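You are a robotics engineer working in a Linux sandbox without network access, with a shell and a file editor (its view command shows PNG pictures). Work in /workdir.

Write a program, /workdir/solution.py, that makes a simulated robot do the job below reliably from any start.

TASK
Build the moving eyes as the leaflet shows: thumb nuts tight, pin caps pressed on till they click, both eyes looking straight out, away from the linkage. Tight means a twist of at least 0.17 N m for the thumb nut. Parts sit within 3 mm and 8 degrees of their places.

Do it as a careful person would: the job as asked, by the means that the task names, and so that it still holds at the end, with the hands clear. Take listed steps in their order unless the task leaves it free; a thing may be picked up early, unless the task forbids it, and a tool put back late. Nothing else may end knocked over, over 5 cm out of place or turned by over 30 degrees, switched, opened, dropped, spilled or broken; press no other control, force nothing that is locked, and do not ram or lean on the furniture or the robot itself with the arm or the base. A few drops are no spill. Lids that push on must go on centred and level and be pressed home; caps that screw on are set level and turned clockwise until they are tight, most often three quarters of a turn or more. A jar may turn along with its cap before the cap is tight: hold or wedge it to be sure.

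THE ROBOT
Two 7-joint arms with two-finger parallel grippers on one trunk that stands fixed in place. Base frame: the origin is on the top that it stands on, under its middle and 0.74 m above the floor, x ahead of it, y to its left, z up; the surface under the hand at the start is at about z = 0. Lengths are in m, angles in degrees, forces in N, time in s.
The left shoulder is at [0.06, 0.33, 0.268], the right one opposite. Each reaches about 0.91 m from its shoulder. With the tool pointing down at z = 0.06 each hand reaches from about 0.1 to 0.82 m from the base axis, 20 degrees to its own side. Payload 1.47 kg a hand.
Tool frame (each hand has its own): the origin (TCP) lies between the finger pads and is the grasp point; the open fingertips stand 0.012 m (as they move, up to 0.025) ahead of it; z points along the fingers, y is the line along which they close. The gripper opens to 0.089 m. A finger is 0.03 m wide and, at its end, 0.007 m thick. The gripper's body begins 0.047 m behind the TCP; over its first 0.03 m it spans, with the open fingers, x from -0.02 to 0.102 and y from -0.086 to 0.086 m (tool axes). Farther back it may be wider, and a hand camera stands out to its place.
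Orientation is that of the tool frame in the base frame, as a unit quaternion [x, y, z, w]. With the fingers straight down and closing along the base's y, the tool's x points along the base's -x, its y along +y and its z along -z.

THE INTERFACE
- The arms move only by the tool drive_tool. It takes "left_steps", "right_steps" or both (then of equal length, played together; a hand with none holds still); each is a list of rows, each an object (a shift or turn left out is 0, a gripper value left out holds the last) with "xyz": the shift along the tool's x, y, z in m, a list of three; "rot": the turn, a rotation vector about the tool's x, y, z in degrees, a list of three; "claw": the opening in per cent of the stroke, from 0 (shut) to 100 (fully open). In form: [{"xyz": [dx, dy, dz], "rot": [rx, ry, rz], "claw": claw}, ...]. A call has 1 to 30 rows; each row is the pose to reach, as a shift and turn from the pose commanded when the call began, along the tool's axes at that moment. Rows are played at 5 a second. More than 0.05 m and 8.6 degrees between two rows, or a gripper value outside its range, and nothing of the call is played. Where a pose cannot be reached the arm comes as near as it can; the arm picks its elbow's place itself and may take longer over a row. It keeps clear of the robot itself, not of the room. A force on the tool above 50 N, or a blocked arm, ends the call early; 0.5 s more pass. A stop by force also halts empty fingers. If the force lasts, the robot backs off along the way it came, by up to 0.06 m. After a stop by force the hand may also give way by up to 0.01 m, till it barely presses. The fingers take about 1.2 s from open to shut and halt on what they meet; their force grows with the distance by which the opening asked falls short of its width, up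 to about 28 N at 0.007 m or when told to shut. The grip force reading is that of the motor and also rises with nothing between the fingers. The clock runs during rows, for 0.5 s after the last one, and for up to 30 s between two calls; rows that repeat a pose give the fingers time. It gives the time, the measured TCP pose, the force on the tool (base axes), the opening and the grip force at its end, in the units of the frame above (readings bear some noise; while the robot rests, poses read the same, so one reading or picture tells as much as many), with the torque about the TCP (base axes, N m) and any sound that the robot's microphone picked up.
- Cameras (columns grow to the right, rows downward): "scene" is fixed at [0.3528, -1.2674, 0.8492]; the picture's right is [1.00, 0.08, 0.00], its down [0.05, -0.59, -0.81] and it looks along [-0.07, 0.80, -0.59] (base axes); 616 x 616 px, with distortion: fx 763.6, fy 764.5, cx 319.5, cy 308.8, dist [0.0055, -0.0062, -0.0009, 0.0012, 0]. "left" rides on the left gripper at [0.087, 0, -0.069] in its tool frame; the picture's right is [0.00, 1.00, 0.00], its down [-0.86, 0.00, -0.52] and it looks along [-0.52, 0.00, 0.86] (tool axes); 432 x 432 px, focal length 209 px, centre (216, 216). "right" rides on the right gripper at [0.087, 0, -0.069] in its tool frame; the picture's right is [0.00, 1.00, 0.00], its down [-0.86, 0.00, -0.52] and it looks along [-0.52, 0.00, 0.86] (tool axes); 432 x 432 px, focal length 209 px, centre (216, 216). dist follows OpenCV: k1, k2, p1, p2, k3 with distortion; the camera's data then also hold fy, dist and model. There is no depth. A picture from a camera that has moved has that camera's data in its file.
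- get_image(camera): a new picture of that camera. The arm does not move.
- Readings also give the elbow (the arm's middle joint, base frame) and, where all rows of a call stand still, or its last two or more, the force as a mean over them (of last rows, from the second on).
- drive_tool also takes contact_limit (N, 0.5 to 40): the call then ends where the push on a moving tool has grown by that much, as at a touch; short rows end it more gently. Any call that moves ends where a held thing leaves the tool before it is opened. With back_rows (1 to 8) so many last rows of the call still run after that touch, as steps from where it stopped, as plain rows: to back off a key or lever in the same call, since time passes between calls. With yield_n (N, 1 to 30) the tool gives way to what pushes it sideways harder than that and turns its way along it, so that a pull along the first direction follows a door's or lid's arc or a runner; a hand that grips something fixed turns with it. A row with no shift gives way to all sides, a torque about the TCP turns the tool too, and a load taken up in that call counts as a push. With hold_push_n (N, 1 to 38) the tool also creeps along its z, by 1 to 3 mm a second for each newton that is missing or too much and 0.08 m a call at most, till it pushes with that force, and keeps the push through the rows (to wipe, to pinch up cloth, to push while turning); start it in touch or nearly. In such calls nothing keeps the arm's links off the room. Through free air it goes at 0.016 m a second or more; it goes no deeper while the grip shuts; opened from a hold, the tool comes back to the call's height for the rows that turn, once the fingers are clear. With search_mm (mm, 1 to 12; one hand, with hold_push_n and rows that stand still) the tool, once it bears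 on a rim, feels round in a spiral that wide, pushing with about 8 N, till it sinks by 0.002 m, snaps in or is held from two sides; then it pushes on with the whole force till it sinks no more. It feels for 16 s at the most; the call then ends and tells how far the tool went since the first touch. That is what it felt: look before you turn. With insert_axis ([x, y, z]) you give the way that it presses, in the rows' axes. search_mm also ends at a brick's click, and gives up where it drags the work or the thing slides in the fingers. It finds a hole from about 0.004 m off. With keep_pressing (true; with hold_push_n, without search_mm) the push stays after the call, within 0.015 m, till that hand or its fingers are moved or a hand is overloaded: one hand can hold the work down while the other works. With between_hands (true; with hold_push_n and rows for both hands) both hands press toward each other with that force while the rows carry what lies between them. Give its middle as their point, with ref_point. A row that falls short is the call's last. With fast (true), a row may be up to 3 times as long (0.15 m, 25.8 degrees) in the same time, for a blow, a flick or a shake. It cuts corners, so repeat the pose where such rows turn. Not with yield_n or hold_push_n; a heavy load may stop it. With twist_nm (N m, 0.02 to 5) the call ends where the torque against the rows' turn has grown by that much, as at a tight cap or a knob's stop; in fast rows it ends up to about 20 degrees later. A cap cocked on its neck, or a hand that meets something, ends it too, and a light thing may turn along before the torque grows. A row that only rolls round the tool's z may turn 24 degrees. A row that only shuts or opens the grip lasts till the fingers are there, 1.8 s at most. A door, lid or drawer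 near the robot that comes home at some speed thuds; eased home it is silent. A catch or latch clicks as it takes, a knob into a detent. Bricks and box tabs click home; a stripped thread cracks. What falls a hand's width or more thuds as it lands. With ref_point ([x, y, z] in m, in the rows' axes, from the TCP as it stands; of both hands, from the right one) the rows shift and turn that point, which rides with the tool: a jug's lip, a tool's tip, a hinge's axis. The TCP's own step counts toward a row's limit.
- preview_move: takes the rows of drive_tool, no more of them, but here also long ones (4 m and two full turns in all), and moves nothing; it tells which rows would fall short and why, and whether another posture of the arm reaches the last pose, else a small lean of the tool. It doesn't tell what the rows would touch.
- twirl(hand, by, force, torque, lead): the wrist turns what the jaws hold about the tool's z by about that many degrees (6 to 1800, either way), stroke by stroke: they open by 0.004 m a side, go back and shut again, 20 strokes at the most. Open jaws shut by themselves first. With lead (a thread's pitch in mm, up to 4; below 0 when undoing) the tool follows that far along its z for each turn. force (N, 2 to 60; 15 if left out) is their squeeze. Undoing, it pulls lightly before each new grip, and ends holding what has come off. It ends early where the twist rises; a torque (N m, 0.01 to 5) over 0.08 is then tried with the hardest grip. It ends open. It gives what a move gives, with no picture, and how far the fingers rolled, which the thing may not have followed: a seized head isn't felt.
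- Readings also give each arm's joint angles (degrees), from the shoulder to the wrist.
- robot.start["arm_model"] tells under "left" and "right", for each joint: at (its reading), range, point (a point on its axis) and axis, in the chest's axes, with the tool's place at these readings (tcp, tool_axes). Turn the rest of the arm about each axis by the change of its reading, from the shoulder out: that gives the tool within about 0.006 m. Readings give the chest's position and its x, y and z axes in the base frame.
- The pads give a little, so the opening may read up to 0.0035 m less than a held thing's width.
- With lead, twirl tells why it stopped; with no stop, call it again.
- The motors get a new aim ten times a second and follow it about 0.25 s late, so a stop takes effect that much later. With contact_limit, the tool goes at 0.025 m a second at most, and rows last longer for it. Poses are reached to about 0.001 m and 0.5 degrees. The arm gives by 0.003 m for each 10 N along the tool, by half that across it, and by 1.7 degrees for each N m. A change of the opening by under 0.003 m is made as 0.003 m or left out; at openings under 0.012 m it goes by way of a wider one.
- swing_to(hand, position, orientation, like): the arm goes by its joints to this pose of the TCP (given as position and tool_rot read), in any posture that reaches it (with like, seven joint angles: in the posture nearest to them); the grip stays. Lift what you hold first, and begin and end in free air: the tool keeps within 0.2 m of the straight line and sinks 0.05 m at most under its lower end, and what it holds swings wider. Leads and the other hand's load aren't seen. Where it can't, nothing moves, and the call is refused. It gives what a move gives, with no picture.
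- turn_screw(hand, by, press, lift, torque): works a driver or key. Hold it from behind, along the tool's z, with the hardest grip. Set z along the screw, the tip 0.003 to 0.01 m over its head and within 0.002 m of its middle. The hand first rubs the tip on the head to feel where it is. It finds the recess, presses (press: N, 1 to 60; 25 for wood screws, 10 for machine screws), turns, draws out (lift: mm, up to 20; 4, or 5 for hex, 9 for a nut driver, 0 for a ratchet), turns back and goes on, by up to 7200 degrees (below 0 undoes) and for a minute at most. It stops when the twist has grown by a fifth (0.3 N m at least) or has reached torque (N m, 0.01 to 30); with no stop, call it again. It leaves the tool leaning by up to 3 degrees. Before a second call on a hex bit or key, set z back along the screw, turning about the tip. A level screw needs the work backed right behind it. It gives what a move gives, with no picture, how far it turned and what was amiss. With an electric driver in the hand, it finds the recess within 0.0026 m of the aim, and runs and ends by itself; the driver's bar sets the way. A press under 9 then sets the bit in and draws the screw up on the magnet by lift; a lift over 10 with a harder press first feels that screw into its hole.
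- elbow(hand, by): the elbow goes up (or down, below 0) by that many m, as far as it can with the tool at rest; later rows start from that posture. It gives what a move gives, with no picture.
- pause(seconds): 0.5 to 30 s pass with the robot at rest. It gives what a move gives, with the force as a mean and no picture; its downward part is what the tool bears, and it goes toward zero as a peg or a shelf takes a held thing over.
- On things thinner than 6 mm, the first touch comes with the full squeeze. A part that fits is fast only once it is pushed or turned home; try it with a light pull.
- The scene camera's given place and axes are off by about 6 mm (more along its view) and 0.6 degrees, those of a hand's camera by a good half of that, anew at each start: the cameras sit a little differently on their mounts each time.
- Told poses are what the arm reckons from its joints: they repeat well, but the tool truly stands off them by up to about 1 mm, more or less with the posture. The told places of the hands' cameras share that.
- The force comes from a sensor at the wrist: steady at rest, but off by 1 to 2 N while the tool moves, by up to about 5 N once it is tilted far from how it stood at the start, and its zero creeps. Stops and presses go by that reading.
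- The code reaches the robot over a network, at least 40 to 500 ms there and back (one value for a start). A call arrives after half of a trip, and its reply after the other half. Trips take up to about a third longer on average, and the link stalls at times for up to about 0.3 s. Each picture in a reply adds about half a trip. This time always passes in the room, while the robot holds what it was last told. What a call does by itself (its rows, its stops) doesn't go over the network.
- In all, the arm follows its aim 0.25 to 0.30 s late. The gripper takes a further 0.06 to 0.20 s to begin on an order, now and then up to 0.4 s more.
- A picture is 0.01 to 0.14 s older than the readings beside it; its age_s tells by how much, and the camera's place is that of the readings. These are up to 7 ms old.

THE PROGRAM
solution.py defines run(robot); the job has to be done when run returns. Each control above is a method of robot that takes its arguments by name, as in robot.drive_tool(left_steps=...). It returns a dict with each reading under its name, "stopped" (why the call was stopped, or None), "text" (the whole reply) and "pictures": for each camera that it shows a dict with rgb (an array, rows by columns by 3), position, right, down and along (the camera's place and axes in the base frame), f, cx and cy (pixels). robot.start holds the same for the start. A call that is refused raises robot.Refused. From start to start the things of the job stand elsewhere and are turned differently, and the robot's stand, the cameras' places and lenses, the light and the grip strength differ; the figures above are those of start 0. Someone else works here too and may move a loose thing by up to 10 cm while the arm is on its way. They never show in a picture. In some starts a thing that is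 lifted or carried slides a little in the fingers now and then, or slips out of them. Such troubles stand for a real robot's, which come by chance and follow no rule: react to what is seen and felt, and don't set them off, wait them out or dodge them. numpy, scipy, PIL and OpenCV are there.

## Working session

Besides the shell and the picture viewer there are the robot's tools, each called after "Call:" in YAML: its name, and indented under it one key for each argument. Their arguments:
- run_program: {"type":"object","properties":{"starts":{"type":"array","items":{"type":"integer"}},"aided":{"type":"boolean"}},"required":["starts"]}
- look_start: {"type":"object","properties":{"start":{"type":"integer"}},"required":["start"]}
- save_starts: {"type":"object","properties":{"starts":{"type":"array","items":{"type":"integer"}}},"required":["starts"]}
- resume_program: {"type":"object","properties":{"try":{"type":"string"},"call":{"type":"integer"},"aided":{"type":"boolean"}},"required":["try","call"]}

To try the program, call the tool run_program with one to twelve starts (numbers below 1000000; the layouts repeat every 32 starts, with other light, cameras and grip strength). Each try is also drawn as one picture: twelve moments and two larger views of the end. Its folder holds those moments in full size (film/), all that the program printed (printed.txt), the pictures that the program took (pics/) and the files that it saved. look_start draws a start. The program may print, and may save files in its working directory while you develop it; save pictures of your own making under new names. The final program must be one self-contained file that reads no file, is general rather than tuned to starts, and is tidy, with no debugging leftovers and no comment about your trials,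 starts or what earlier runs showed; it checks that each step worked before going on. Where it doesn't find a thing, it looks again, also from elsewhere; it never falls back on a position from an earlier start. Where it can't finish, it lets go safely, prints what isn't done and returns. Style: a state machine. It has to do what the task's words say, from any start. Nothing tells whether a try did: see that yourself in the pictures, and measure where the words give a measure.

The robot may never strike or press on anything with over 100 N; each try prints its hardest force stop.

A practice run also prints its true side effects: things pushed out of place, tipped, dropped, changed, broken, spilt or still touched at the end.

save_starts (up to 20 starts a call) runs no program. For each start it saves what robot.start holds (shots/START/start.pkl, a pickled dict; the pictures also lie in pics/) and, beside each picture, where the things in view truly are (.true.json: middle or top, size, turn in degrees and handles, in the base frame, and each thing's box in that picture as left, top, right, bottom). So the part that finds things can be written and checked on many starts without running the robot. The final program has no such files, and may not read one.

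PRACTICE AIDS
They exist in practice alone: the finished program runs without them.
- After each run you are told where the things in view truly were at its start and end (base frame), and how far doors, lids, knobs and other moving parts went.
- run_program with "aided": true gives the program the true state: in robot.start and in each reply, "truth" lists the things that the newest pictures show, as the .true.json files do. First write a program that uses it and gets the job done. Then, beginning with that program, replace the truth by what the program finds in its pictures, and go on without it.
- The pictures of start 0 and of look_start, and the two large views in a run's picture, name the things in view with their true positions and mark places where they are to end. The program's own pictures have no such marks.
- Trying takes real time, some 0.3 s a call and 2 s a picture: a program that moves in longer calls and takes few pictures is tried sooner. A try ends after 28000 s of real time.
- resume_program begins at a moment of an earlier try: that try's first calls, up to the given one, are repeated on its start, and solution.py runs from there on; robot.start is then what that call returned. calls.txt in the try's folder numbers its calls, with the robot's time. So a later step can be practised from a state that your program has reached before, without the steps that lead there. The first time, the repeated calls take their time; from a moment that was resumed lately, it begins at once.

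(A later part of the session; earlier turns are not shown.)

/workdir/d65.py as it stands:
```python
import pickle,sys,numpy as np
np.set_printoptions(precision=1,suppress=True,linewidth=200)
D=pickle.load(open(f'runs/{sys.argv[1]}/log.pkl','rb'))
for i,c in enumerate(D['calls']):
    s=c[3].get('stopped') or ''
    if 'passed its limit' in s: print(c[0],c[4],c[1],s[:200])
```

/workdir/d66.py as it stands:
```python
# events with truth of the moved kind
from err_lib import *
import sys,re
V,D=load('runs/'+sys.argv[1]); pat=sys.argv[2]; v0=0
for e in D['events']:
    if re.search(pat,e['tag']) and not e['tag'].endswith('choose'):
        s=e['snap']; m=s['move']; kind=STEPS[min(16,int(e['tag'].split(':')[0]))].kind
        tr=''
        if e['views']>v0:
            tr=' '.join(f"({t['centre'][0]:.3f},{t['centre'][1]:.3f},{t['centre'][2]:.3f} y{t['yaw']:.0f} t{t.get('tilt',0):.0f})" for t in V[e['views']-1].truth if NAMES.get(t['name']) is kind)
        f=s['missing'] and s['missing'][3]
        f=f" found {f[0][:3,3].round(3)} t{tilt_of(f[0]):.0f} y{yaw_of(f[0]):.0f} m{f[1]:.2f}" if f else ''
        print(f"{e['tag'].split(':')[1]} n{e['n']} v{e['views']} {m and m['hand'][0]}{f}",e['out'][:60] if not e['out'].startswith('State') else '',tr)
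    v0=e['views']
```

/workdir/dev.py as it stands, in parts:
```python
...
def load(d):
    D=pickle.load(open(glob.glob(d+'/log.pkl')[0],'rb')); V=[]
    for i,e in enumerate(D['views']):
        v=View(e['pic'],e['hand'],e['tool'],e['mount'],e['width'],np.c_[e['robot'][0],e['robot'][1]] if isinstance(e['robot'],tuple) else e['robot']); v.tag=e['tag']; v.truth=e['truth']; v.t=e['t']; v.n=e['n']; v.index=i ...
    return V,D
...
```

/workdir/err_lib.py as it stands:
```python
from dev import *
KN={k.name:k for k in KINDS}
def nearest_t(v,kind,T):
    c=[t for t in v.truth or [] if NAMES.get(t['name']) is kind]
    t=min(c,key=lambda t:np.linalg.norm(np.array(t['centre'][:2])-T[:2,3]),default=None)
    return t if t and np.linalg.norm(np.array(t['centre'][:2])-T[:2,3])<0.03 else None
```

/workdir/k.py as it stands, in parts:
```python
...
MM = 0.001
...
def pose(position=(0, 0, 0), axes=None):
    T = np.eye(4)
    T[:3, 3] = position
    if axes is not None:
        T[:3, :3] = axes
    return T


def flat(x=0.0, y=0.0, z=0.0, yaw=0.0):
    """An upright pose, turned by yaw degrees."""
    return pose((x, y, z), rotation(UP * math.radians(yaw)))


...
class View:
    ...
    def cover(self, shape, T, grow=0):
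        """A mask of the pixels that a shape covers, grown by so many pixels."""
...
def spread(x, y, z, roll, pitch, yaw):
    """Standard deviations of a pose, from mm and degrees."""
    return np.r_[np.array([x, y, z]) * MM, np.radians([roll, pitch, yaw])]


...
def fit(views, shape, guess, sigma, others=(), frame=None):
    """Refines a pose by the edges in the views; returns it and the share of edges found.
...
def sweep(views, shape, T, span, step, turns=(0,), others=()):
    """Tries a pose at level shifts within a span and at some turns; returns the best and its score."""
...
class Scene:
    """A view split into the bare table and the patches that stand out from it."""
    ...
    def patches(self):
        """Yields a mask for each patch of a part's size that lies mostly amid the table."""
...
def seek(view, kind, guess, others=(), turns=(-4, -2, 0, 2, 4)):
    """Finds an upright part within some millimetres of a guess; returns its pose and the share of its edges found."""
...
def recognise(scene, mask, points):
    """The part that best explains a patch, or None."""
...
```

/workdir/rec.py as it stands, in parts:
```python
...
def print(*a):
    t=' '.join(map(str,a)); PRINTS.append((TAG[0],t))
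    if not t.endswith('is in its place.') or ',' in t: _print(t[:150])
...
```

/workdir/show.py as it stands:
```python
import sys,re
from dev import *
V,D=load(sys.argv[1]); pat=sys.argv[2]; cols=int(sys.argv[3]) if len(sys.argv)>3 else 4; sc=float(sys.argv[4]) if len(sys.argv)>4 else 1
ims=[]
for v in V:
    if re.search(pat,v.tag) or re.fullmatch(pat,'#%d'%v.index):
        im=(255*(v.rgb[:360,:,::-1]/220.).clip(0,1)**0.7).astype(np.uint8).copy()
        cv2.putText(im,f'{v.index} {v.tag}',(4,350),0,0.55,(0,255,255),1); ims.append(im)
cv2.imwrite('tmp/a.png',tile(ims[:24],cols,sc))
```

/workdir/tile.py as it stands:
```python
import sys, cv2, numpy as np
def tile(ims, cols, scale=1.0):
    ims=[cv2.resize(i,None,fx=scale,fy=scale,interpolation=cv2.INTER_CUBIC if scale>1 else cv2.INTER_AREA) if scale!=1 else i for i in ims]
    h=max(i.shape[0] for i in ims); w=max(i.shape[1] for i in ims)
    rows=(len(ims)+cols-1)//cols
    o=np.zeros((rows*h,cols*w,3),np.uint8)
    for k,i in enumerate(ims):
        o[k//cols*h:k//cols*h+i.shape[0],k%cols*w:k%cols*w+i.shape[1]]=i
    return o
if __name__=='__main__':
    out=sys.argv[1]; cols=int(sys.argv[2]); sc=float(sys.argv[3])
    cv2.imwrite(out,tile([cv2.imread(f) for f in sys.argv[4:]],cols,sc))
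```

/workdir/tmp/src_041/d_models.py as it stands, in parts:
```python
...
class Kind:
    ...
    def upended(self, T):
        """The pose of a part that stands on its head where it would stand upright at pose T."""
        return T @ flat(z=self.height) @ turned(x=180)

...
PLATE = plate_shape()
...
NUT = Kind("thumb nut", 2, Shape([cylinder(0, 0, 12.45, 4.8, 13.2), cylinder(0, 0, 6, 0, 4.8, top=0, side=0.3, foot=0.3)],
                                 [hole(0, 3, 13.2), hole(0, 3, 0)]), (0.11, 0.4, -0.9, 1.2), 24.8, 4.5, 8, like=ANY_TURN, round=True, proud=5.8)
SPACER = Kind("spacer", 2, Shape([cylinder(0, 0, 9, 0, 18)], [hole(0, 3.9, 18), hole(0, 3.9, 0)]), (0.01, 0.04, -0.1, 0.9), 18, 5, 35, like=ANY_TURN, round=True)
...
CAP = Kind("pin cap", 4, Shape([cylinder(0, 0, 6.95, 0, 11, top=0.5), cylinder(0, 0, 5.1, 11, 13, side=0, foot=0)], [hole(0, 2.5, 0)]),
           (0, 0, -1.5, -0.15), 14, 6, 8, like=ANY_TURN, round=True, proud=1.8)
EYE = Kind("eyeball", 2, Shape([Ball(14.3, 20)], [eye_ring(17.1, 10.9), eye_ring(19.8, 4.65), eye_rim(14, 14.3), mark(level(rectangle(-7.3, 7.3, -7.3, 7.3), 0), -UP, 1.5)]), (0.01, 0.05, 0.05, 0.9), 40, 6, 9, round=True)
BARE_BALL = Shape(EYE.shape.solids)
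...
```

View /workdir/tmp/a.png

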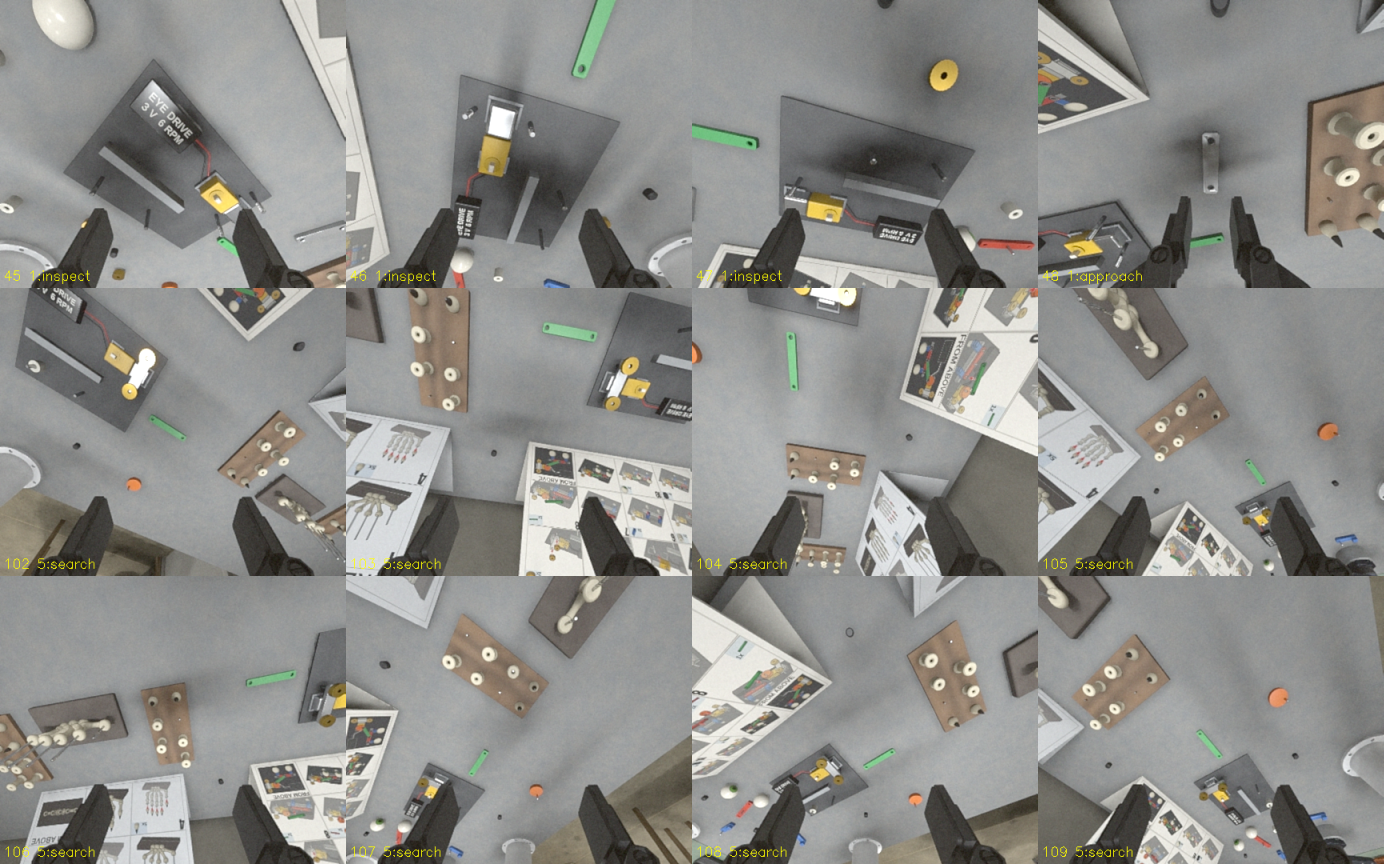

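```bash
cd /workdir; python3 - <<'E'
from err_lib import *
V,D=load('runs/041_start105'); X=D['extra']
T=flat(0.182,-0.004)
for i in (45,46,47):
    v=V[i]; s=D['views'][i]['before']
    known=v.cover(PLATE,s['plate'],4)
    sc=Scene(v,X['tints'][v.hand],X['floor'],known|v.blocked)
    c=v.cover(SPACER.shape,T)
    if c.sum(): print(i,c.sum(),sc.table[c].mean(),seek(v,SPACER,T)[1],seek(v,SPACER,T)[0][:2,3], [ (p.kind.name,round(p.merit,2),p.pose[:2,3]) for p in [recognise(sc,*q) for q in sc.patches()] if p])
E
python3 d66.py 041_start109 '^3:' | head -24; sed -n 1,178p src/d_models.py | grep -n "NUT\|CAP\|def upended" 
```

```text
45 135 0.17037037037037037 0.7320442424521078 [ 0.182 -0.003] [('eyeball', np.float64(0.76), array([0.264, 0.021])), ('pin cap', np.float64(0.61), array([ 0.185, -0.004])), ('spacer', np.float64(0.02), array([ 0.363, -0.041])), ('spacer', np.float64(0.62), array([ 0.119, -0.179])), ('motor strap', np.float64(0.31), array([ 0.6  , -0.245])), ('pin cap', np.float64(0.38), array([ 0.245, -0.298])), ('gear motor', np.float64(0.15), array([ 0.655, -0.354])), ('thumb nut', np.float64(0.6), array([ 0.242, -0.369]))]
46 210 0.3333333333333333 0.765871005285852 [ 0.182 -0.001] [('link', np.float64(0.59), array([ 0.458, -0.285])), ('pin cap', np.float64(0.59), array([ 0.244, -0.299])), ('motor strap', np.float64(0.15), array([0.171, 0.007]))]
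47 441 0.31746031746031744 0.7411290115348113 [ 0.183 -0.002] [('pin cap', np.float64(0.58), array([ 0.244, -0.299])), ('thumb nut', np.float64(0.72), array([ 0.222, -0.222])), ('link', np.float64(0.77), array([ 0.466, -0.292])), ('motor strap', np.float64(0.19), array([ 0.591, -0.245])), ('spacer', np.float64(0.56), array([ 0.183, -0.001]))]
approach n250 v59 r Trouble('the thumb nut does not stand upright') (0.354,-0.235,0.046 y-129 t0) (0.590,-0.412,0.007 y-148 t0)
recover n252 v60 r  (0.354,-0.235,0.046 y-129 t0) (0.590,-0.412,0.007 y-148 t0)
hunt n265 v63 r  (0.354,-0.235,0.046 y-129 t0) (0.590,-0.412,0.007 y-148 t0)
inspect n277 v66 r  (0.354,-0.235,0.046 y-129 t0) (0.590,-0.412,0.007 y-148 t0)
approach n284 v67 r Trouble('the thumb nut does not stand upright') (0.354,-0.235,0.046 y-129 t0) (0.590,-0.412,0.007 y-148 t0)
recover n286 v68 r  (0.354,-0.235,0.046 y-129 t0) (0.590,-0.412,0.007 y-148 t0)
hunt n299 v71 r  (0.354,-0.235,0.046 y-129 t0) (0.590,-0.412,0.007 y-148 t0)
inspect n311 v74 r  (0.354,-0.235,0.046 y-129 t0) (0.590,-0.412,0.007 y-148 t0)
approach n318 v75 r Trouble('the thumb nut does not stand upright') (0.354,-0.235,0.046 y-129 t0) (0.590,-0.412,0.007 y-148 t0)
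recover n320 v76 r  (0.354,-0.235,0.046 y-129 t0) (0.590,-0.412,0.007 y-148 t0)
hunt n333 v79 r  (0.354,-0.235,0.046 y-129 t0) (0.590,-0.412,0.007 y-148 t0)
inspect n345 v82 r  (0.354,-0.235,0.046 y-129 t0) (0.590,-0.412,0.007 y-148 t0)
approach n352 v83 r Trouble('the thumb nut does not stand upright') (0.354,-0.235,0.046 y-129 t0) (0.590,-0.412,0.007 y-148 t0)
recover n354 v84 r  (0.354,-0.235,0.046 y-129 t0) (0.590,-0.412,0.007 y-148 t0)
hunt n367 v87 r  (0.354,-0.235,0.046 y-129 t0) (0.590,-0.412,0.007 y-148 t0)
inspect n379 v90 r  (0.354,-0.235,0.046 y-129 t0) (0.590,-0.412,0.007 y-148 t0)
approach n386 v91 r Trouble('the thumb nut does not stand upright') (0.354,-0.235,0.046 y-129 t0) (0.590,-0.412,0.007 y-148 t0)
recover n388 v92 r  (0.354,-0.235,0.046 y-129 t0) (0.590,-0.412,0.007 y-148 t0)
hunt n401 v95 r  (0.354,-0.235,0.046 y-129 t0) (0.590,-0.412,0.007 y-148 t0)
inspect n413 v98 r  (0.354,-0.235,0.046 y-129 t0) (0.590,-0.412,0.007 y-148 t0)
approach n420 v99 r Trouble('the thumb nut does not stand upright') (0.354,-0.235,0.046 y-129 t0) (0.590,-0.412,0.007 y-148 t0)
recover n422 v100 r  (0.354,-0.235,0.046 y-129 t0) (0.590,-0.412,0.007 y-148 t0)
hunt n435 v103 r  (0.354,-0.235,0.046 y-129 t0) (0.590,-0.412,0.007 y-148 t0)
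inspect n447 v106 r  (0.354,-0.235,0.046 y-129 t0) (0.590,-0.412,0.007 y-148 t0)
115:    def upended(self, T):
135:NUT = Kind("thumb nut", 2, Shape([cylinder(0, 0, 12.45, 4.8, 13.2), cylinder(0, 0, 6, 0, 4.8, top=0, side=0.3, foot=0.3)],
143:CAP = Kind("pin cap", 4, Shape([cylinder(0, 0, 6.95, 0, 11, top=0.5), cylinder(0, 0, 5.1, 11, 13, side=0, foot=0)], [hole(0, 2.5, 0)]),
147:KINDS = (MOTOR, STRAP, NUT, SPACER, LEVER, CRANK, TIE, LINK, CAP, EYE)
163:    Step("first nut", NUT, 39, [("plate", *STUDS[0])]),
164:    Step("second nut", NUT, 39, [("plate", *STUDS[1])]),
172:    Step("first lever's cap", CAP, 45.3, [("first lever", LEVER_HALF, 0)]),
173:    Step("second lever's cap", CAP, 45.3, [("second lever", LEVER_HALF, 0)]),
174:    Step("tie bar's cap", CAP, 53.3, [("tie bar", 0, 0)]),
175:    Step("crank's cap", CAP, 53.3, [("crank", CRANK_THROW, 0)]),
```

```bash
cd /workdir; sed -n 175,272p src/ka_stray.py; sed -n 95,147p src/d_models.py; python3 - <<'E'
from err_lib import *
import glob
rows=[]
for d in sorted(glob.glob('runs/041_*')):
    V,D=load(d)
    for e in D['events']:
        if e['tag'].endswith('approach') and e['snap']['move']:
            v=V[e['views']-1]; m=e['snap']['move']; kind=KN[m['kind']]
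            if kind not in (NUT,CAP,EYE): continue
            T,s=seek(v,kind,m['pose'])
            shape, sigma = BARE_BALL if kind is EYE else kind.shape, spread(2, 2, 0.01, 0.01, 0.01, 0.01)
            up,_=sweep([v], shape, kind.upended(T), 6 * MM, MM)
            a,b=fit([v], shape, up, sigma)[1],fit([v], shape, T, sigma)[1]
            rows.append((kind.name,round(a-b,2),round(b,2),d[-3:],v.index))
for k in ('thumb nut','pin cap','eyeball'):
    r=sorted([x for x in rows if x[0]==k],key=lambda x:-x[1]); print(k,len(r),[x[1:] for x in r if x[3]!='109' or k!='thumb nut'][:6], [x[1:] for x in r if x[3]=='109' and k=='thumb nut'][:3])
E
```

```text
        fits = sum((shown * (clue.along(centre + points, steps) - 0.15)).sum(1) for clue, shown in zip(clues, facing))
        yield [pose(centre, axes[k]) @ pose(-ball.centre) for k in np.argsort(-fits)[:14]]
        centres = centres[np.linalg.norm(centres - centres[0], axis=1) > 0.012]


def locate(clues, kind, point, things):
    """The part near a point that best explains views from several sides, in whatever pose; or None."""
    origin, views = point * [1, 1, 0] - [0.09, 0.09, 3 * VOXEL], [clue.view for clue in clues]
    grid = origin + np.moveaxis(np.mgrid[:120, :120, :68], 0, -1) * VOXEL
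    things = [(shape, T) for shape, T in things if shape.distance(carry(inverse(T), [point]))[0] < 0.2]
    votes = np.array([clue.at(grid) for clue in clues])
    volume = (votes.mean(0) + votes.min(0)) / 2
    volume[volume > -0.5] -= 2 * (room_at(grid[volume > -0.5], things) < -MM)
    volume = ndimage.gaussian_filter(np.maximum(volume, -1), 0.7)

    def sunk(T):
        """A penalty for lying within what is solid."""
        return 3 * (room_at(carry(T, skin(kind) + kind.middle), things) < -MM).mean()

    def best_fit(poses, count, sigma):
        """The worth, pose and share of edges found of the best fit from some poses."""
        poses = sorted(poses, key=lambda T: -agreement(views, kind.shape, T, things, 3))[:count]
        fits = [fit(views, kind.shape, T, sigma, things, np.eye(4)) for T in poses]
        worths = [agreement(views, kind.shape, T, things, 1.5) for T, _ in fits]
        return max([(worth - abs(worth) * sunk(T), T, support) for worth, (T, support) in zip(worths, fits)],
                   key=lambda result: result[0], default=(-np.inf, None, 0.0))

    found, free, lying = [], spread(3, 3, 3, 8, 8, 8), spread(3, 3, 0.5, 0.5, 0.5, 8)
    for poses in itertools.islice(by_outline(clues, grid, things) if kind is EYE else by_paint(volume, grid, kind), 3):
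        worth, T, support = best_fit(poses, 14, free)
        middle = carry(T, kind.middle)
        height = PLATE_TOP * MM * (room_at(middle[None] * [1, 1, 0] + UP * 7 * MM, things)[0] < 0)
        if kind is not EYE:
            twins = look_alikes(kind, T)
            worth, T, support = best_fit(twins, 4, free)
            resting = [U for twin in twins for U in rests(kind, twin, height) if apart(U @ pose(kind.middle), pose(middle))[0] < 7 * MM]
            rest = best_fit(resting, 6, lying)
            _, T, support = rest if rest[0] > worth - RESTING * abs(worth) else (worth, T, support)
        elif (centre := carry(T, kind.shape.solids[0].centre))[2] < height + 17.7 * MM:
            _, T, support = best_fit([flat(*centre[:2], height, yaw) for yaw in range(0, 360, 10)], 4, lying)
        if kind in (STRAP, SPACER, LINK) and tilt_of(T) > 90:
            T = kind.upended(T)
        filled = ndimage.map_coordinates(volume, ((carry(T, skin(kind) + kind.middle) - origin) / VOXEL).T, order=1, mode="nearest").mean()
        found.append(Part(kind, T, support * (0.82 if kind is EYE else 0.6 + 0.4 * filled) * (1 - sunk(T))))
    return max(found, key=lambda part: part.merit, default=None)


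class Hunt:
    """The search for a part that fell or is not among those that stand upright on the table."""

    def __init__(self, bench, kind, origin):
        self.bench, self.kind, self.origin = bench, kind, origin * [1, 1, 0]
        self.sound = [part.pose for part in bench.loose if part.kind is kind]
        self.places = [(0.05, self.origin)]
        self.places += [(0.08, carry(bench.plate, (x, 0, 0))) for x in (-0.055, 0.055)]
        self.examined = []
        self.found, self.rounds = None, 0

    def known(self):
        """All that is not the missing part, as (shape, pose)s."""
        loose = [part for part in self.bench.loose
                 if part.kind is not self.kind or any(apart(part.pose, T)[0] < 0.01 for T in self.sound)]
        return self.bench.room + self.bench.assembly() + [(part.kind.shape, part.pose) for part in loose]

    def note(self, view):
        """Enters the patches on the table that have the part's paint and size."""
        hidden = np.any([view.blocked] + [view.cover(*thing, 3) for thing in self.known()], axis=0)
        scene = Scene(view, self.bench.tints[view.hand], self.bench.floor, hidden)
        for mask, points in scene.patches():
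            size = np.ptp(points, axis=0).max() / self.kind.radius
            if paint_misfit(self.kind, scene.contrast[mask].mean(0)) < 0.075 and 1 < size < 4.5:
                self.places.append((0.0, points.mean(0)))

    def next_place(self):
        """The likeliest place that has not been examined, within a range that grows from round to round; or None."""
        self.rounds += 1
        options = [(doubt + np.linalg.norm(point - self.origin), point) for doubt, point in self.places
                   if all(np.linalg.norm(point - done) > 0.04 for done in self.examined)]
        cost, point = min(options, key=lambda option: option[0], default=(np.inf, None))
        if cost > 0.2 + 0.06 * self.rounds:
            return None
        self.examined.append(point)
        return point

    def examine(self, views, point):
        """Looks for the part near a point in views from several sides, and keeps the best find."""
        things = self.known()
        part = locate([Clues(view, self.kind, self.bench.tints[view.hand], things) for view in views], self.kind, point, things)
        if part and part.merit > (self.found.merit if self.found else 0.33):
            self.found = part

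    def sure(self):
        """Whether the best find will do; the longer nothing better turns up, the less it takes."""
        return self.found is not None and self.found.merit > 0.53 - 0.015 * self.rounds

    def hopeless(self):
        """Whether to stop; with another such part at hand, the job can go on sooner."""
        return self.rounds >= (8 if self.sound else 25)
    like: tuple = (0,)      # turns after which it is the same
    round: bool = False     # it can be gripped from any side
    holds: tuple = (0,)     # where along x it can be gripped
    proud: float = 0.0      # how far over its place it stops until it is screwed or pressed home

    @property
    def height(self):
        return self.shape.corners[:, 2].max()

    def middle(self):
        """About where its weight lies."""
        hulls = [ConvexHull(solid.corners) for solid in self.shape.solids]
        return np.average([(hull.min_bound + hull.max_bound) / 2 for hull in hulls], 0, [hull.volume for hull in hulls])

    def outline(self):
        """Points all over its edges."""
        return np.vstack([solid.wire(8 * MM) for solid in self.shape.solids])

    def upended(self, T):
        """The pose of a part that stands on its head where it would stand upright at pose T."""
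        return T @ flat(z=self.height) @ turned(x=180)

    def askew(self, T, wanted):
        """By how many degrees a part at pose T is turned from a wanted pose, in so far as that shows."""
        return 0.0 if self.like is ANY_TURN else wrap(yaw_of(T) - yaw_of(wanted), 360 / len(self.like))

    @property
    def radius(self):
        return np.linalg.norm(self.shape.corners[:, :2], axis=1).max()


ANY_TURN = tuple(range(0, 360, 15))
PLATE = plate_shape()
MOTOR = Kind("gear motor", 1, Shape([
    RoundedBox((-38, -14, 0), (8, 14, 22.2), 2.5), RoundedBox((8, -13.9, 0), (37.9, 13.9, 22), 2.6),
    cylinder(SHAFT_X, 0, 9, 21, 24.2, top=0.5, side=0, foot=0),
    box(SHAFT_X - 4, SHAFT_X + 4, -2.6, 2.6, 24.2, 32.5, top=2, side=1.5, foot=1)]), (0.07, 0.26, -0.5, 0.8), 28, 9.5, 7.5, holds=(-4,))
STRAP = Kind("motor strap", 1, bar(60, 18, 3.7), (0, -0.01, -0.3, 1.5), 18, 1.8, 16, like=(0, 180))
NUT = Kind("thumb nut", 2, Shape([cylinder(0, 0, 12.45, 4.8, 13.2), cylinder(0, 0, 6, 0, 4.8, top=0, side=0.3, foot=0.3)],
                                 [hole(0, 3, 13.2), hole(0, 3, 0)]), (0.11, 0.4, -0.9, 1.2), 24.8, 4.5, 8, like=ANY_TURN, round=True, proud=5.8)
SPACER = Kind("spacer", 2, Shape([cylinder(0, 0, 9, 0, 18)], [hole(0, 3.9, 18), hole(0, 3.9, 0)]), (0.01, 0.04, -0.1, 0.9), 18, 5, 35, like=ANY_TURN, round=True)
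LEVER = Kind("eye lever", 2, Shape([box(-31.5, 31.5, -9, 9, 0, 10, corner=2.5), box(-29.5, -15.5, -7, 7, 10, 19),
                                    pin(LEVER_HALF, 10, 26)]), (-0.14, -0.28, -0.6, 0.4), 18, 1.8, 17, holds=(-8,))
CRANK = Kind("crank wheel", 1, Shape([cylinder(0, 0, 19, 0, 11.8), pin(CRANK_THROW, 11.8, 28)], [hole(0, 3.5, 0)]), (0.32, 0.4, -0.5, 0.5), 38, 1.8, 9, round=True)
TIE = Kind("tie bar", 1, bar(80, 16, 3.2, pin(0, 8, 24)), (0.38, 0.24, -0.6, 0.4), 16, 1.8, 16, like=(0, 180))
LINK = Kind("link", 1, bar(79.2, 14, 3.1), (-0.27, 0.08, -0.5, 0.4), 14, 1.8, 16, like=(0, 180), holds=(20, -20))
CAP = Kind("pin cap", 4, Shape([cylinder(0, 0, 6.95, 0, 11, top=0.5), cylinder(0, 0, 5.1, 11, 13, side=0, foot=0)], [hole(0, 2.5, 0)]),
           (0, 0, -1.5, -0.15), 14, 6, 8, like=ANY_TURN, round=True, proud=1.8)
EYE = Kind("eyeball", 2, Shape([Ball(14.3, 20)], [eye_ring(17.1, 10.9), eye_ring(19.8, 4.65), eye_rim(14, 14.3), mark(level(rectangle(-7.3, 7.3, -7.3, 7.3), 0), -UP, 1.5)]), (0.01, 0.05, 0.05, 0.9), 40, 6, 9, round=True)
BARE_BALL = Shape(EYE.shape.solids)
KINDS = (MOTOR, STRAP, NUT, SPACER, LEVER, CRANK, TIE, LINK, CAP, EYE)
thumb nut 44 [(np.float64(0.01), np.float64(0.59), '102', 31), (np.float64(0.01), np.float64(0.63), '119', 50), (np.float64(-0.02), np.float64(0.74), '117', 55), (np.float64(-0.07), np.float64(0.74), '102', 49), (np.float64(-0.09), np.float64(0.79), '106', 49), (np.float64(-0.1), np.float64(0.77), '108', 50)] [(np.float64(0.06), np.float64(0.67), '109', 154), (np.float64(0.05), np.float64(0.7), '109', 82), (np.float64(0.05), np.float64(0.67), '109', 98)]
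pin cap 44 [(np.float64(-0.04), np.float64(0.72), '106', 104), (np.float64(-0.04), np.float64(0.68), '106', 109), (np.float64(-0.05), np.float64(0.7), '121', 104), (np.float64(-0.06), np.float64(0.67), '117', 118), (np.float64(-0.06), np.float64(0.67), '124', 120), (np.float64(-0.07), np.float64(0.75), '106', 114)] []
eyeball 34 [(np.float64(-0.06), np.float64(0.75), '111', 157), (np.float64(-0.06), np.float64(0.71), '117', 139), (np.float64(-0.11), np.float64(0.69), '117', 140), (np.float64(-0.12), np.float64(0.79), '108', 137), (np.float64(-0.12), np.float64(0.76), '109', 269), (np.float64(-0.12), np.float64(0.85), '111', 148)] []
```

```bash
cd /workdir; python3 d65.py 041_start108; cat d72.py; python3 ev.py 041_start109 '^8:' | grep -v choose; python3 ev.py 041_start115 '^8:' | grep -v choose;  python3 ev.py 041_start111 '^4:' | grep -v choose
```

```text
673 14:press drive_tool stopped in row 1 (left hand): the force on the tool passed its limit at 50 N (the readings are from after the stop); the commanded pose is now the measured one
from dev import *
import re,sys
D=pickle.load(open('runs/'+sys.argv[1]+'/log.pkl','rb')); a,b=int(sys.argv[2]),int(sys.argv[3])
np.set_printoptions(precision=1,suppress=True)
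for n,name,k,o,tag in D['calls']:
    if a<=n<=b and name!='preview_move':
        P=inverse([e for e in D['events'] if e['n']>=n and e['snap']][0]['snap']['plate'])
        h='left' if any('left' in x or (isinstance(y,str) and y=='left') for x,y in k.items()) else 'right'
        if h+'_position' not in o: continue
        T=P@pose(o[h+'_position'],Rotation.from_quat(o[h+'_tool_rot']).as_matrix())
        print(n,tag.split(':')[1],name[:5],h[0],T[:3,3]*1e3,'z',T[:3,2],'y',T[:3,1],'F',P[:3,:3]@np.array(o[h+'_ft_force']),f"w{o[h+'_grip_width']*1e3:.0f}",(o.get('stopped') or '')[:30])
8:approach n957-967 v221-222 real8 cpu1 dt16 
8:approach n967-971 v222-223 real4 cpu1 dt7 
8:grasp n971-976 v223-224 real6 cpu0 dt10 
8:carry n976-980 v224-225 real4 cpu0 dt4 
8:aim n980-983 v225-226 real3 cpu0 dt4 
8:insert n983-986 v226-226 real24 cpu0 dt12 
8:carry n986-989 v226-227 real2 cpu0 dt2 
8:aim n989-992 v227-228 real4 cpu0 dt4 
8:insert n992-995 v228-228 real23 cpu0 dt12 
8:carry n995-998 v228-229 real2 cpu0 dt1 
8:aim n998-1001 v229-230 real4 cpu0 dt4 
8:insert n1001-1004 v230-230 real27 cpu0 dt14 Trouble('the crank wheel does not go down')
8:recover n1004-1005 v230-230 real1 cpu0 dt1 
8:set_down n1005-1013 v230-231 real11 cpu0 dt13 
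8:inspect n1013-1026 v231-234 real10 cpu1 dt19 
8:approach n1026-1031 v234-235 real3 cpu0 dt6 
8:grasp n1031-1036 v235-236 real5 cpu0 dt9 
8:carry n1036-1040 v236-237 real4 cpu0 dt4 
8:aim n1040-1043 v237-238 real4 cpu0 dt5 
8:insert n1043-1045 v238-238 real11 cpu0 dt6 
8:release n1045-1047 v238-238 real2 cpu0 dt3 
8:verify n1047-1048 v238-239 real0 cpu0 dt0 
8:approach n512-522 v111-112 real10 cpu1 dt17 
8:approach n522-526 v112-113 real5 cpu0 dt8 
8:grasp n526-531 v113-114 real6 cpu0 dt10 
8:carry n531-535 v114-115 real4 cpu0 dt4 
8:aim n535-538 v115-116 real5 cpu0 dt5 
8:insert n538-541 v116-116 real20 cpu0 dt9 
8:carry n541-544 v116-117 real3 cpu0 dt2 
8:aim n544-547 v117-118 real4 cpu0 dt5 
8:insert n547-550 v118-118 real27 cpu0 dt13 
8:carry n550-553 v118-119 real2 cpu0 dt2 
8:aim n553-556 v119-120 real4 cpu0 dt5 
8:insert n556-559 v120-120 real25 cpu0 dt12 Trouble('the crank wheel does not go down')
8:recover n559-560 v120-120 real2 cpu0 dt1 
8:set_down n560-567 v120-121 real15 cpu0 dt16 
8:inspect n567-580 v121-124 real14 cpu2 dt19 
8:approach n580-585 v124-125 real5 cpu0 dt8 
8:grasp n585-590 v125-126 real8 cpu0 dt10 
8:carry n590-594 v126-127 real9 cpu0 dt7 
8:aim n594-597 v127-128 real4 cpu0 dt4 
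8:insert n597-598 v128-128 real5 cpu0 dt3 
8:release n598-600 v128-128 real3 cpu0 dt3 
8:verify n600-601 v128-129 real0 cpu0 dt0 
4:tighten n295-312 v70-71 real69 cpu1 dt61 
4:tighten n312-328 v71-72 real64 cpu1 dt48 
4:approach n328-339 v72-73 real13 cpu1 dt19 
4:grasp n339-344 v73-74 real6 cpu0 dt8 
4:carry n344-348 v74-75 real3 cpu0 dt3 
4:aim n348-351 v75-76 real4 cpu0 dt4 
4:insert n351-354 v76-76 real7 cpu0 dt5 
4:carry n354-357 v76-77 real2 cpu0 dt1 
4:aim n357-360 v77-78 real3 cpu0 dt3 
4:insert n360-363 v78-78 real20 cpu0 dt13 
4:carry n363-366 v78-79 real2 cpu0 dt1 
4:aim n366-369 v79-80 real3 cpu0 dt3 
4:insert n369-372 v80-80 real23 cpu0 dt15 Trouble('the spacer does not go down')
4:recover n372-373 v80-80 real2 cpu0 dt1 
4:set_down n373-381 v80-81 real13 cpu0 dt14 
4:inspect n381-394 v81-84 real11 cpu2 dt15 
4:approach n394-400 v84-85 real6 cpu0 dt11 
4:grasp n400-405 v85-86 real6 cpu0 dt8 
4:carry n405-410 v86-87 real6 cpu0 dt6 
4:aim n410-413 v87-88 real4 cpu0 dt3 
4:insert n413-415 v88-88 real12 cpu0 dt9 
4:release n415-417 v88-88 real2 cpu0 dt3 
4:verify n417-418 v88-89 real1 cpu0 dt0 
```

```bash
cd /workdir; python3 d72.py 041_start108 662 678; python3 ev.py 041_start108 '^14:' ; python3 d72.py 041_start115 526 556;  python3 d72.py 041_start115 594 600;python3 show.py runs/041_start115 '#(113|114|115|117|119|126|127|128)' 4 0.9
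```

```text
662 press drive l [39.2 24.5 91.6] z [ 0. -0. -1.] y [0.9 0.5 0. ] F [-1.  -0.6  7.8] w0 
663 press drive l [39.5 24.7 91.5] z [ 0. -0. -1.] y [0.9 0.5 0. ] F [-1.4 -0.7  9.9] w0 
664 press drive l [39.6 24.2 91.4] z [ 0. -0. -1.] y [0.9 0.5 0. ] F [-2.1 -0.8 12.2] w0 
665 press drive l [39.6 24.1 91.4] z [ 0. -0. -1.] y [0.9 0.5 0. ] F [-2.1 -1.5 13.8] w0 
666 press drive l [39.6 24.4 91.4] z [ 0. -0. -1.] y [0.9 0.5 0. ] F [-2.3 -1.8 14.9] w0 
667 press drive l [39.6 24.5 91.3] z [ 0. -0. -1.] y [0.9 0.5 0. ] F [-2.5 -2.2 17.4] w0 
668 press drive l [39.7 24.6 91.3] z [ 0. -0. -1.] y [0.9 0.5 0. ] F [-2.8 -2.5 18.8] w0 
669 press drive l [39.7 24.6 91. ] z [ 0. -0. -1.] y [0.9 0.5 0. ] F [-3.3 -3.1 21.1] w0 
670 press drive l [39.6 24.6 90.6] z [ 0. -0. -1.] y [0.9 0.5 0. ] F [-2.4 -3.5 22.1] w0 
671 press drive l [39.7 24.4 90.4] z [ 0. -0. -1.] y [0.9 0.5 0. ] F [-2.4 -3.7 23.4] w0 
672 press drive l [39.5 24.3 90.2] z [ 0. -0. -1.] y [0.9 0.5 0. ] F [-1.7 -4.2 24.5] w0 
673 press drive l [38.9 24.1 90.9] z [ 0. -0. -1.] y [0.9 0.5 0. ] F [-1.8  0.3  2.8] w0 stopped in row 1 (left hand): 
674 press drive l [ 45.7  18.5 112.4] z [ 0. -0. -1.] y [0.9 0.5 0. ] F [-1.2 -0.2  0.1] w0 
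675 press drive l [ 46.   18.7 152.8] z [ 0. -0. -1.] y [0.9 0.5 0. ] F [-1.1  0.1  0.1] w0 
677 approach swing l [-75.8   3.8 142.4] z [ 0. -0. -1.] y [ 0.5 -0.8  0. ] F [-0.8  0.1  0.1] w0 
678 approach swing l [-214.3   10.6  105.4] z [ 0.  0. -1.] y [-0.8 -0.6 -0. ] F [-0.6  0.1  0.2] w0 
14:choose n628-628 v126-126 real2 cpu2 dt0 l turn210 lean-12 hold0 st195 sc0.78 [ 0.27  -0.365]  
14:approach n628-633 v126-127 real5 cpu0 dt7 
14:grasp n633-638 v127-128 real6 cpu0 dt8 
14:carry n638-645 v128-129 real10 cpu0 dt9 
14:aim n645-648 v129-130 real4 cpu0 dt4 
14:insert n648-649 v130-130 real8 cpu0 dt2 
14:release n649-651 v130-130 real5 cpu0 dt2 
14:press n651-675 v130-131 real91 cpu0 dt25 
14:verify n675-676 v131-132 real0 cpu0 dt0 
527 grasp drive r [177.3 -15.1  65.3] z [ 0.  0. -1.] y [0.5 0.9 0. ] F [ 0.4 -0.3 -0.1] w50 
528 grasp drive r [177.1 -14.5  26.1] z [ 0.  0. -1.] y [0.5 0.9 0. ] F [ 0.4  0.1 -0.1] w50 
530 grasp drive r [177.2 -14.4  26.3] z [ 0.  0. -1.] y [0.5 0.9 0. ] F [0.8 0.1 0.1] w38 
531 grasp drive r [176.6 -15.  100.9] z [-0. -0. -1.] y [ 0.5  0.9 -0. ] F [ 0.6 -0.5 -0.6] w38 
532 carry swing r [27.8 62.9 94.5] z [ 0. -0. -1.] y [-0.4  0.9 -0. ] F [ 0.9 -0.4 -0.5] w38 
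534 carry drive r [28.2 63.9 95.6] z [ 0. -0. -1.] y [-0.4  0.9 -0. ] F [ 0.4 -0.6 -0.6] w38 
536 aim drive r [38.1 39.  72.7] z [-0. -0. -1.] y [-0.4  0.9 -0. ] F [ 0.8 -0.3 -0.2] w38 
538 aim drive r [36.9 39.9 70. ] z [-0. -0. -1.] y [-0.3  0.9 -0. ] F [ 0.4 -0.4 -0.6] w38 
539 insert drive r [36.9 39.7 68.7] z [-0. -0. -1.] y [-0.3  0.9 -0. ] F [ 0.8 -0.5 -0. ] w38 stopped in row 3 (right hand):
540 insert drive r [38.9 38.4 68. ] z [-0.  0. -1.] y [-0.3  0.9  0. ] F [ 0.5 -0.2  0.7] w38 stopped in row 5 (right hand):
541 insert drive r [38.8 37.8 80.1] z [-0.  0. -1.] y [-0.3  0.9  0. ] F [ 0.5 -0.5 -0.2] w38 
543 carry drive r [28.7 64.4 94.1] z [-0. -0. -1.] y [-0.3  0.9 -0. ] F [ 0.6 -0.1 -0.6] w38 
545 aim drive r [37.1 39.3 73. ] z [-0. -0. -1.] y [-0.3  0.9 -0. ] F [ 0.6 -0.2 -0.5] w38 
547 aim drive r [37.7 38.8 71.1] z [-0. -0. -1.] y [-0.3  0.9 -0. ] F [ 0.5 -0.4 -0.2] w38 
548 insert drive r [37.2 39.1 67.7] z [ 0.  0. -1.] y [-0.3  0.9  0. ] F [ 0.5 -0.4  0.2] w38 stopped in row 5 (right hand):
549 insert drive r [38.4 38.4 67.7] z [-0.  0. -1.] y [-0.4  0.9  0. ] F [ 0.4 -0.6  0.3] w37 stopped in row 5 (right hand):
550 insert drive r [38.3 37.9 80.5] z [-0.  0. -1.] y [-0.4  0.9  0. ] F [ 0.5 -0.4 -0.3] w37 
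552 carry drive r [28.4 64.1 94.7] z [ 0. -0. -1.] y [-0.3  0.9 -0. ] F [ 0.3 -0.4 -0.4] w37 
554 aim drive r [36.9 38.5 73.2] z [ 0.  0. -1.] y [-0.3  0.9 -0. ] F [0.5 0.2 0.1] w37 
556 aim drive r [37.3 40.2 69.8] z [ 0.  0. -1.] y [-0.3  0.9 -0. ] F [ 0.4 -0.6 -0.3] w37 
595 aim drive r [37.9 39.1 72.6] z [ 0. -0. -1.] y [0.3 1.  0. ] F [ 0.6 -0.6 -0.4] w38 
597 aim drive r [38.  38.8 70.6] z [ 0. -0. -1.] y [0.3 1.  0. ] F [ 0.6 -0.3 -0.3] w38 
598 insert drive r [38.1 39.1 59.7] z [-0. -0. -1.] y [ 0.3  1.  -0. ] F [ 0.4 -0.5  0.3] w38 stopped in row 11 (right hand)
599 release drive r [38.2 39.2 59.7] z [-0. -0. -1.] y [ 0.3  1.  -0. ] F [ 0.1 -0.3 -0.3] w46 
600 release drive r [ 38.   38.8 109.8] z [-0. -0. -1.] y [ 0.3  1.  -0. ] F [ 0.4 -0.6 -0.2] w46 
```

View /workdir/tmp/a.png

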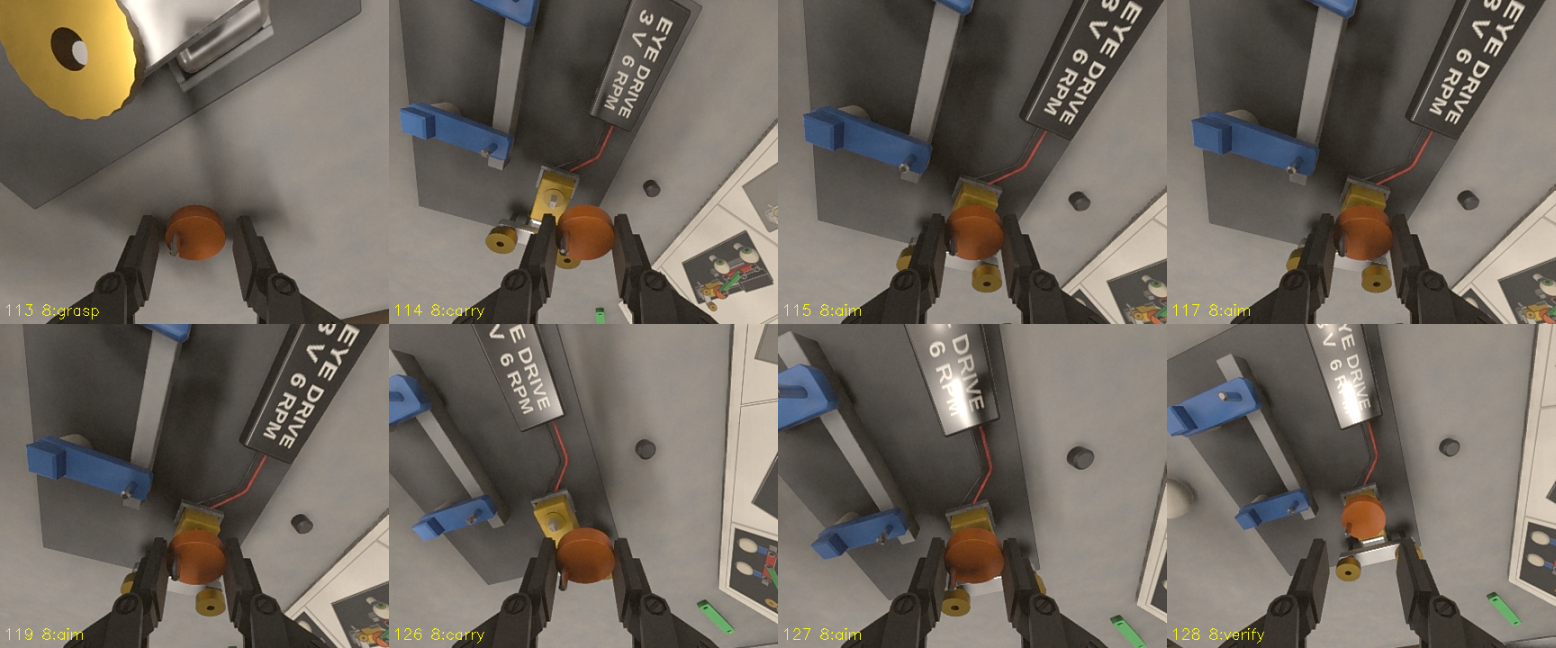

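```bash
cd /workdir; cat > d75.py <<'E'
# insertions per grasp for a step
import pickle,glob,sys,re
from dev import *
from collections import defaultdict
step=sys.argv[1]; rows=[]
for d in sorted(glob.glob('runs/02[1-9]_*')+glob.glob('runs/03[15]_*')+glob.glob('runs/04[1-9]_*')):
    try: D=pickle.load(open(d+'/log.pkl','rb'))
    except Exception: continue
    cur=None
    for e in D['events']:
        if e['tag']==step+':grasp' and e['out']=='State.CARRY':
            m=e['snap']['move']; cur=[m['turn'],m['lean'],m['hand'][0],d[5:],[]]; rows.append(cur)
        if e['tag']==step+':insert' and cur: cur[4].append((e['n']-e['n0'],'ok' if e['out'] in('State.RELEASE','State.RUN_DOWN') else 'x'))
for r in sorted(rows,key=lambda r:r[0]): print(*r[:4],' '.join(f'{a}{b}' for a,b in r[4]),end=' | ')
E
python3 d75.py 8
```

```text
15 0 r 028_start28 2ok | 15 0 l 028_start31 2ok | 15 0 r 041_start124 3x 1ok | 30 0 l 021_start7 2ok | 30 0 r 024_start25 2ok | 30 0 r 041_start119 2ok | 45 0 r 024_start14 2ok | 60 0 r 031_start49 1ok | 75 0 l 028_start20 3x 3x 3x | 75 0 r 028_start26  | 75 0 l 031_start52 1ok | 75 0 r 041_start115 1ok | 90 0 r 031_start59 1ok | 105 0 r 028_start22 2ok | 105 0 r 031_start60 1ok | 105 0 r 035_start35 1ok | 120 0 l 024_start1 3x 3x 3x | 120 0 r 024_start1 2ok | 120 0 r 024_start19 2ok | 120 0 r 024_start5 2ok | 120 0 r 028_start5 2ok | 120 0 r 031_start50 2ok | 120 0 l 031_start61 2ok | 120 0 r 035_start37 2ok | 120 0 r 035_start62  | 120 0 r 041_start115 3x 3x 3x | 120 0 r 041_start117 2ok | 120 0 r 041_start121 2ok | 135 0 r 028_start27  | 150 0 r 024_start24 2ok | 165 0 l 028_start20 1ok | 180 0 l 024_start13 2ok | 195 0 l 041_start103 2ok | 210 0 r 021_start11 1ok | 210 0 r 021_start21 1ok | 210 0 r 021_start3 2ok | 210 0 r 021_start9 2ok | 210 0 r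 035_start62 2ok | 210 0 r 041_start106 2ok | 210 0 r 041_start108 2ok | 240 0 r 021_start12 2ok | 255 0 r 024_start13 3x 3x 3x | 255 0 r 041_start109 3x 3x 3x | 255 0 r 041_start109 2ok | 270 0 l 031_start34 2ok | 270 -22 r 031_start58 2ok | 270 0 l 035_start33  | 285 0 l 021_start8 1ok | 285 0 r 028_start0 1ok | 285 0 r 031_start32 1ok | 285 0 r 035_start36  | 285 0 r 035_start36 2ok | 300 0 r 021_start4 2ok | 300 0 r 031_start47 2ok | 300 0 r 041_start111 2ok | 315 -22 r 021_start6 2ok | 315 0 r 024_start23 2ok | 315 -22 r 041_start102 2ok | 330 0 l 035_start33 2ok | 
```

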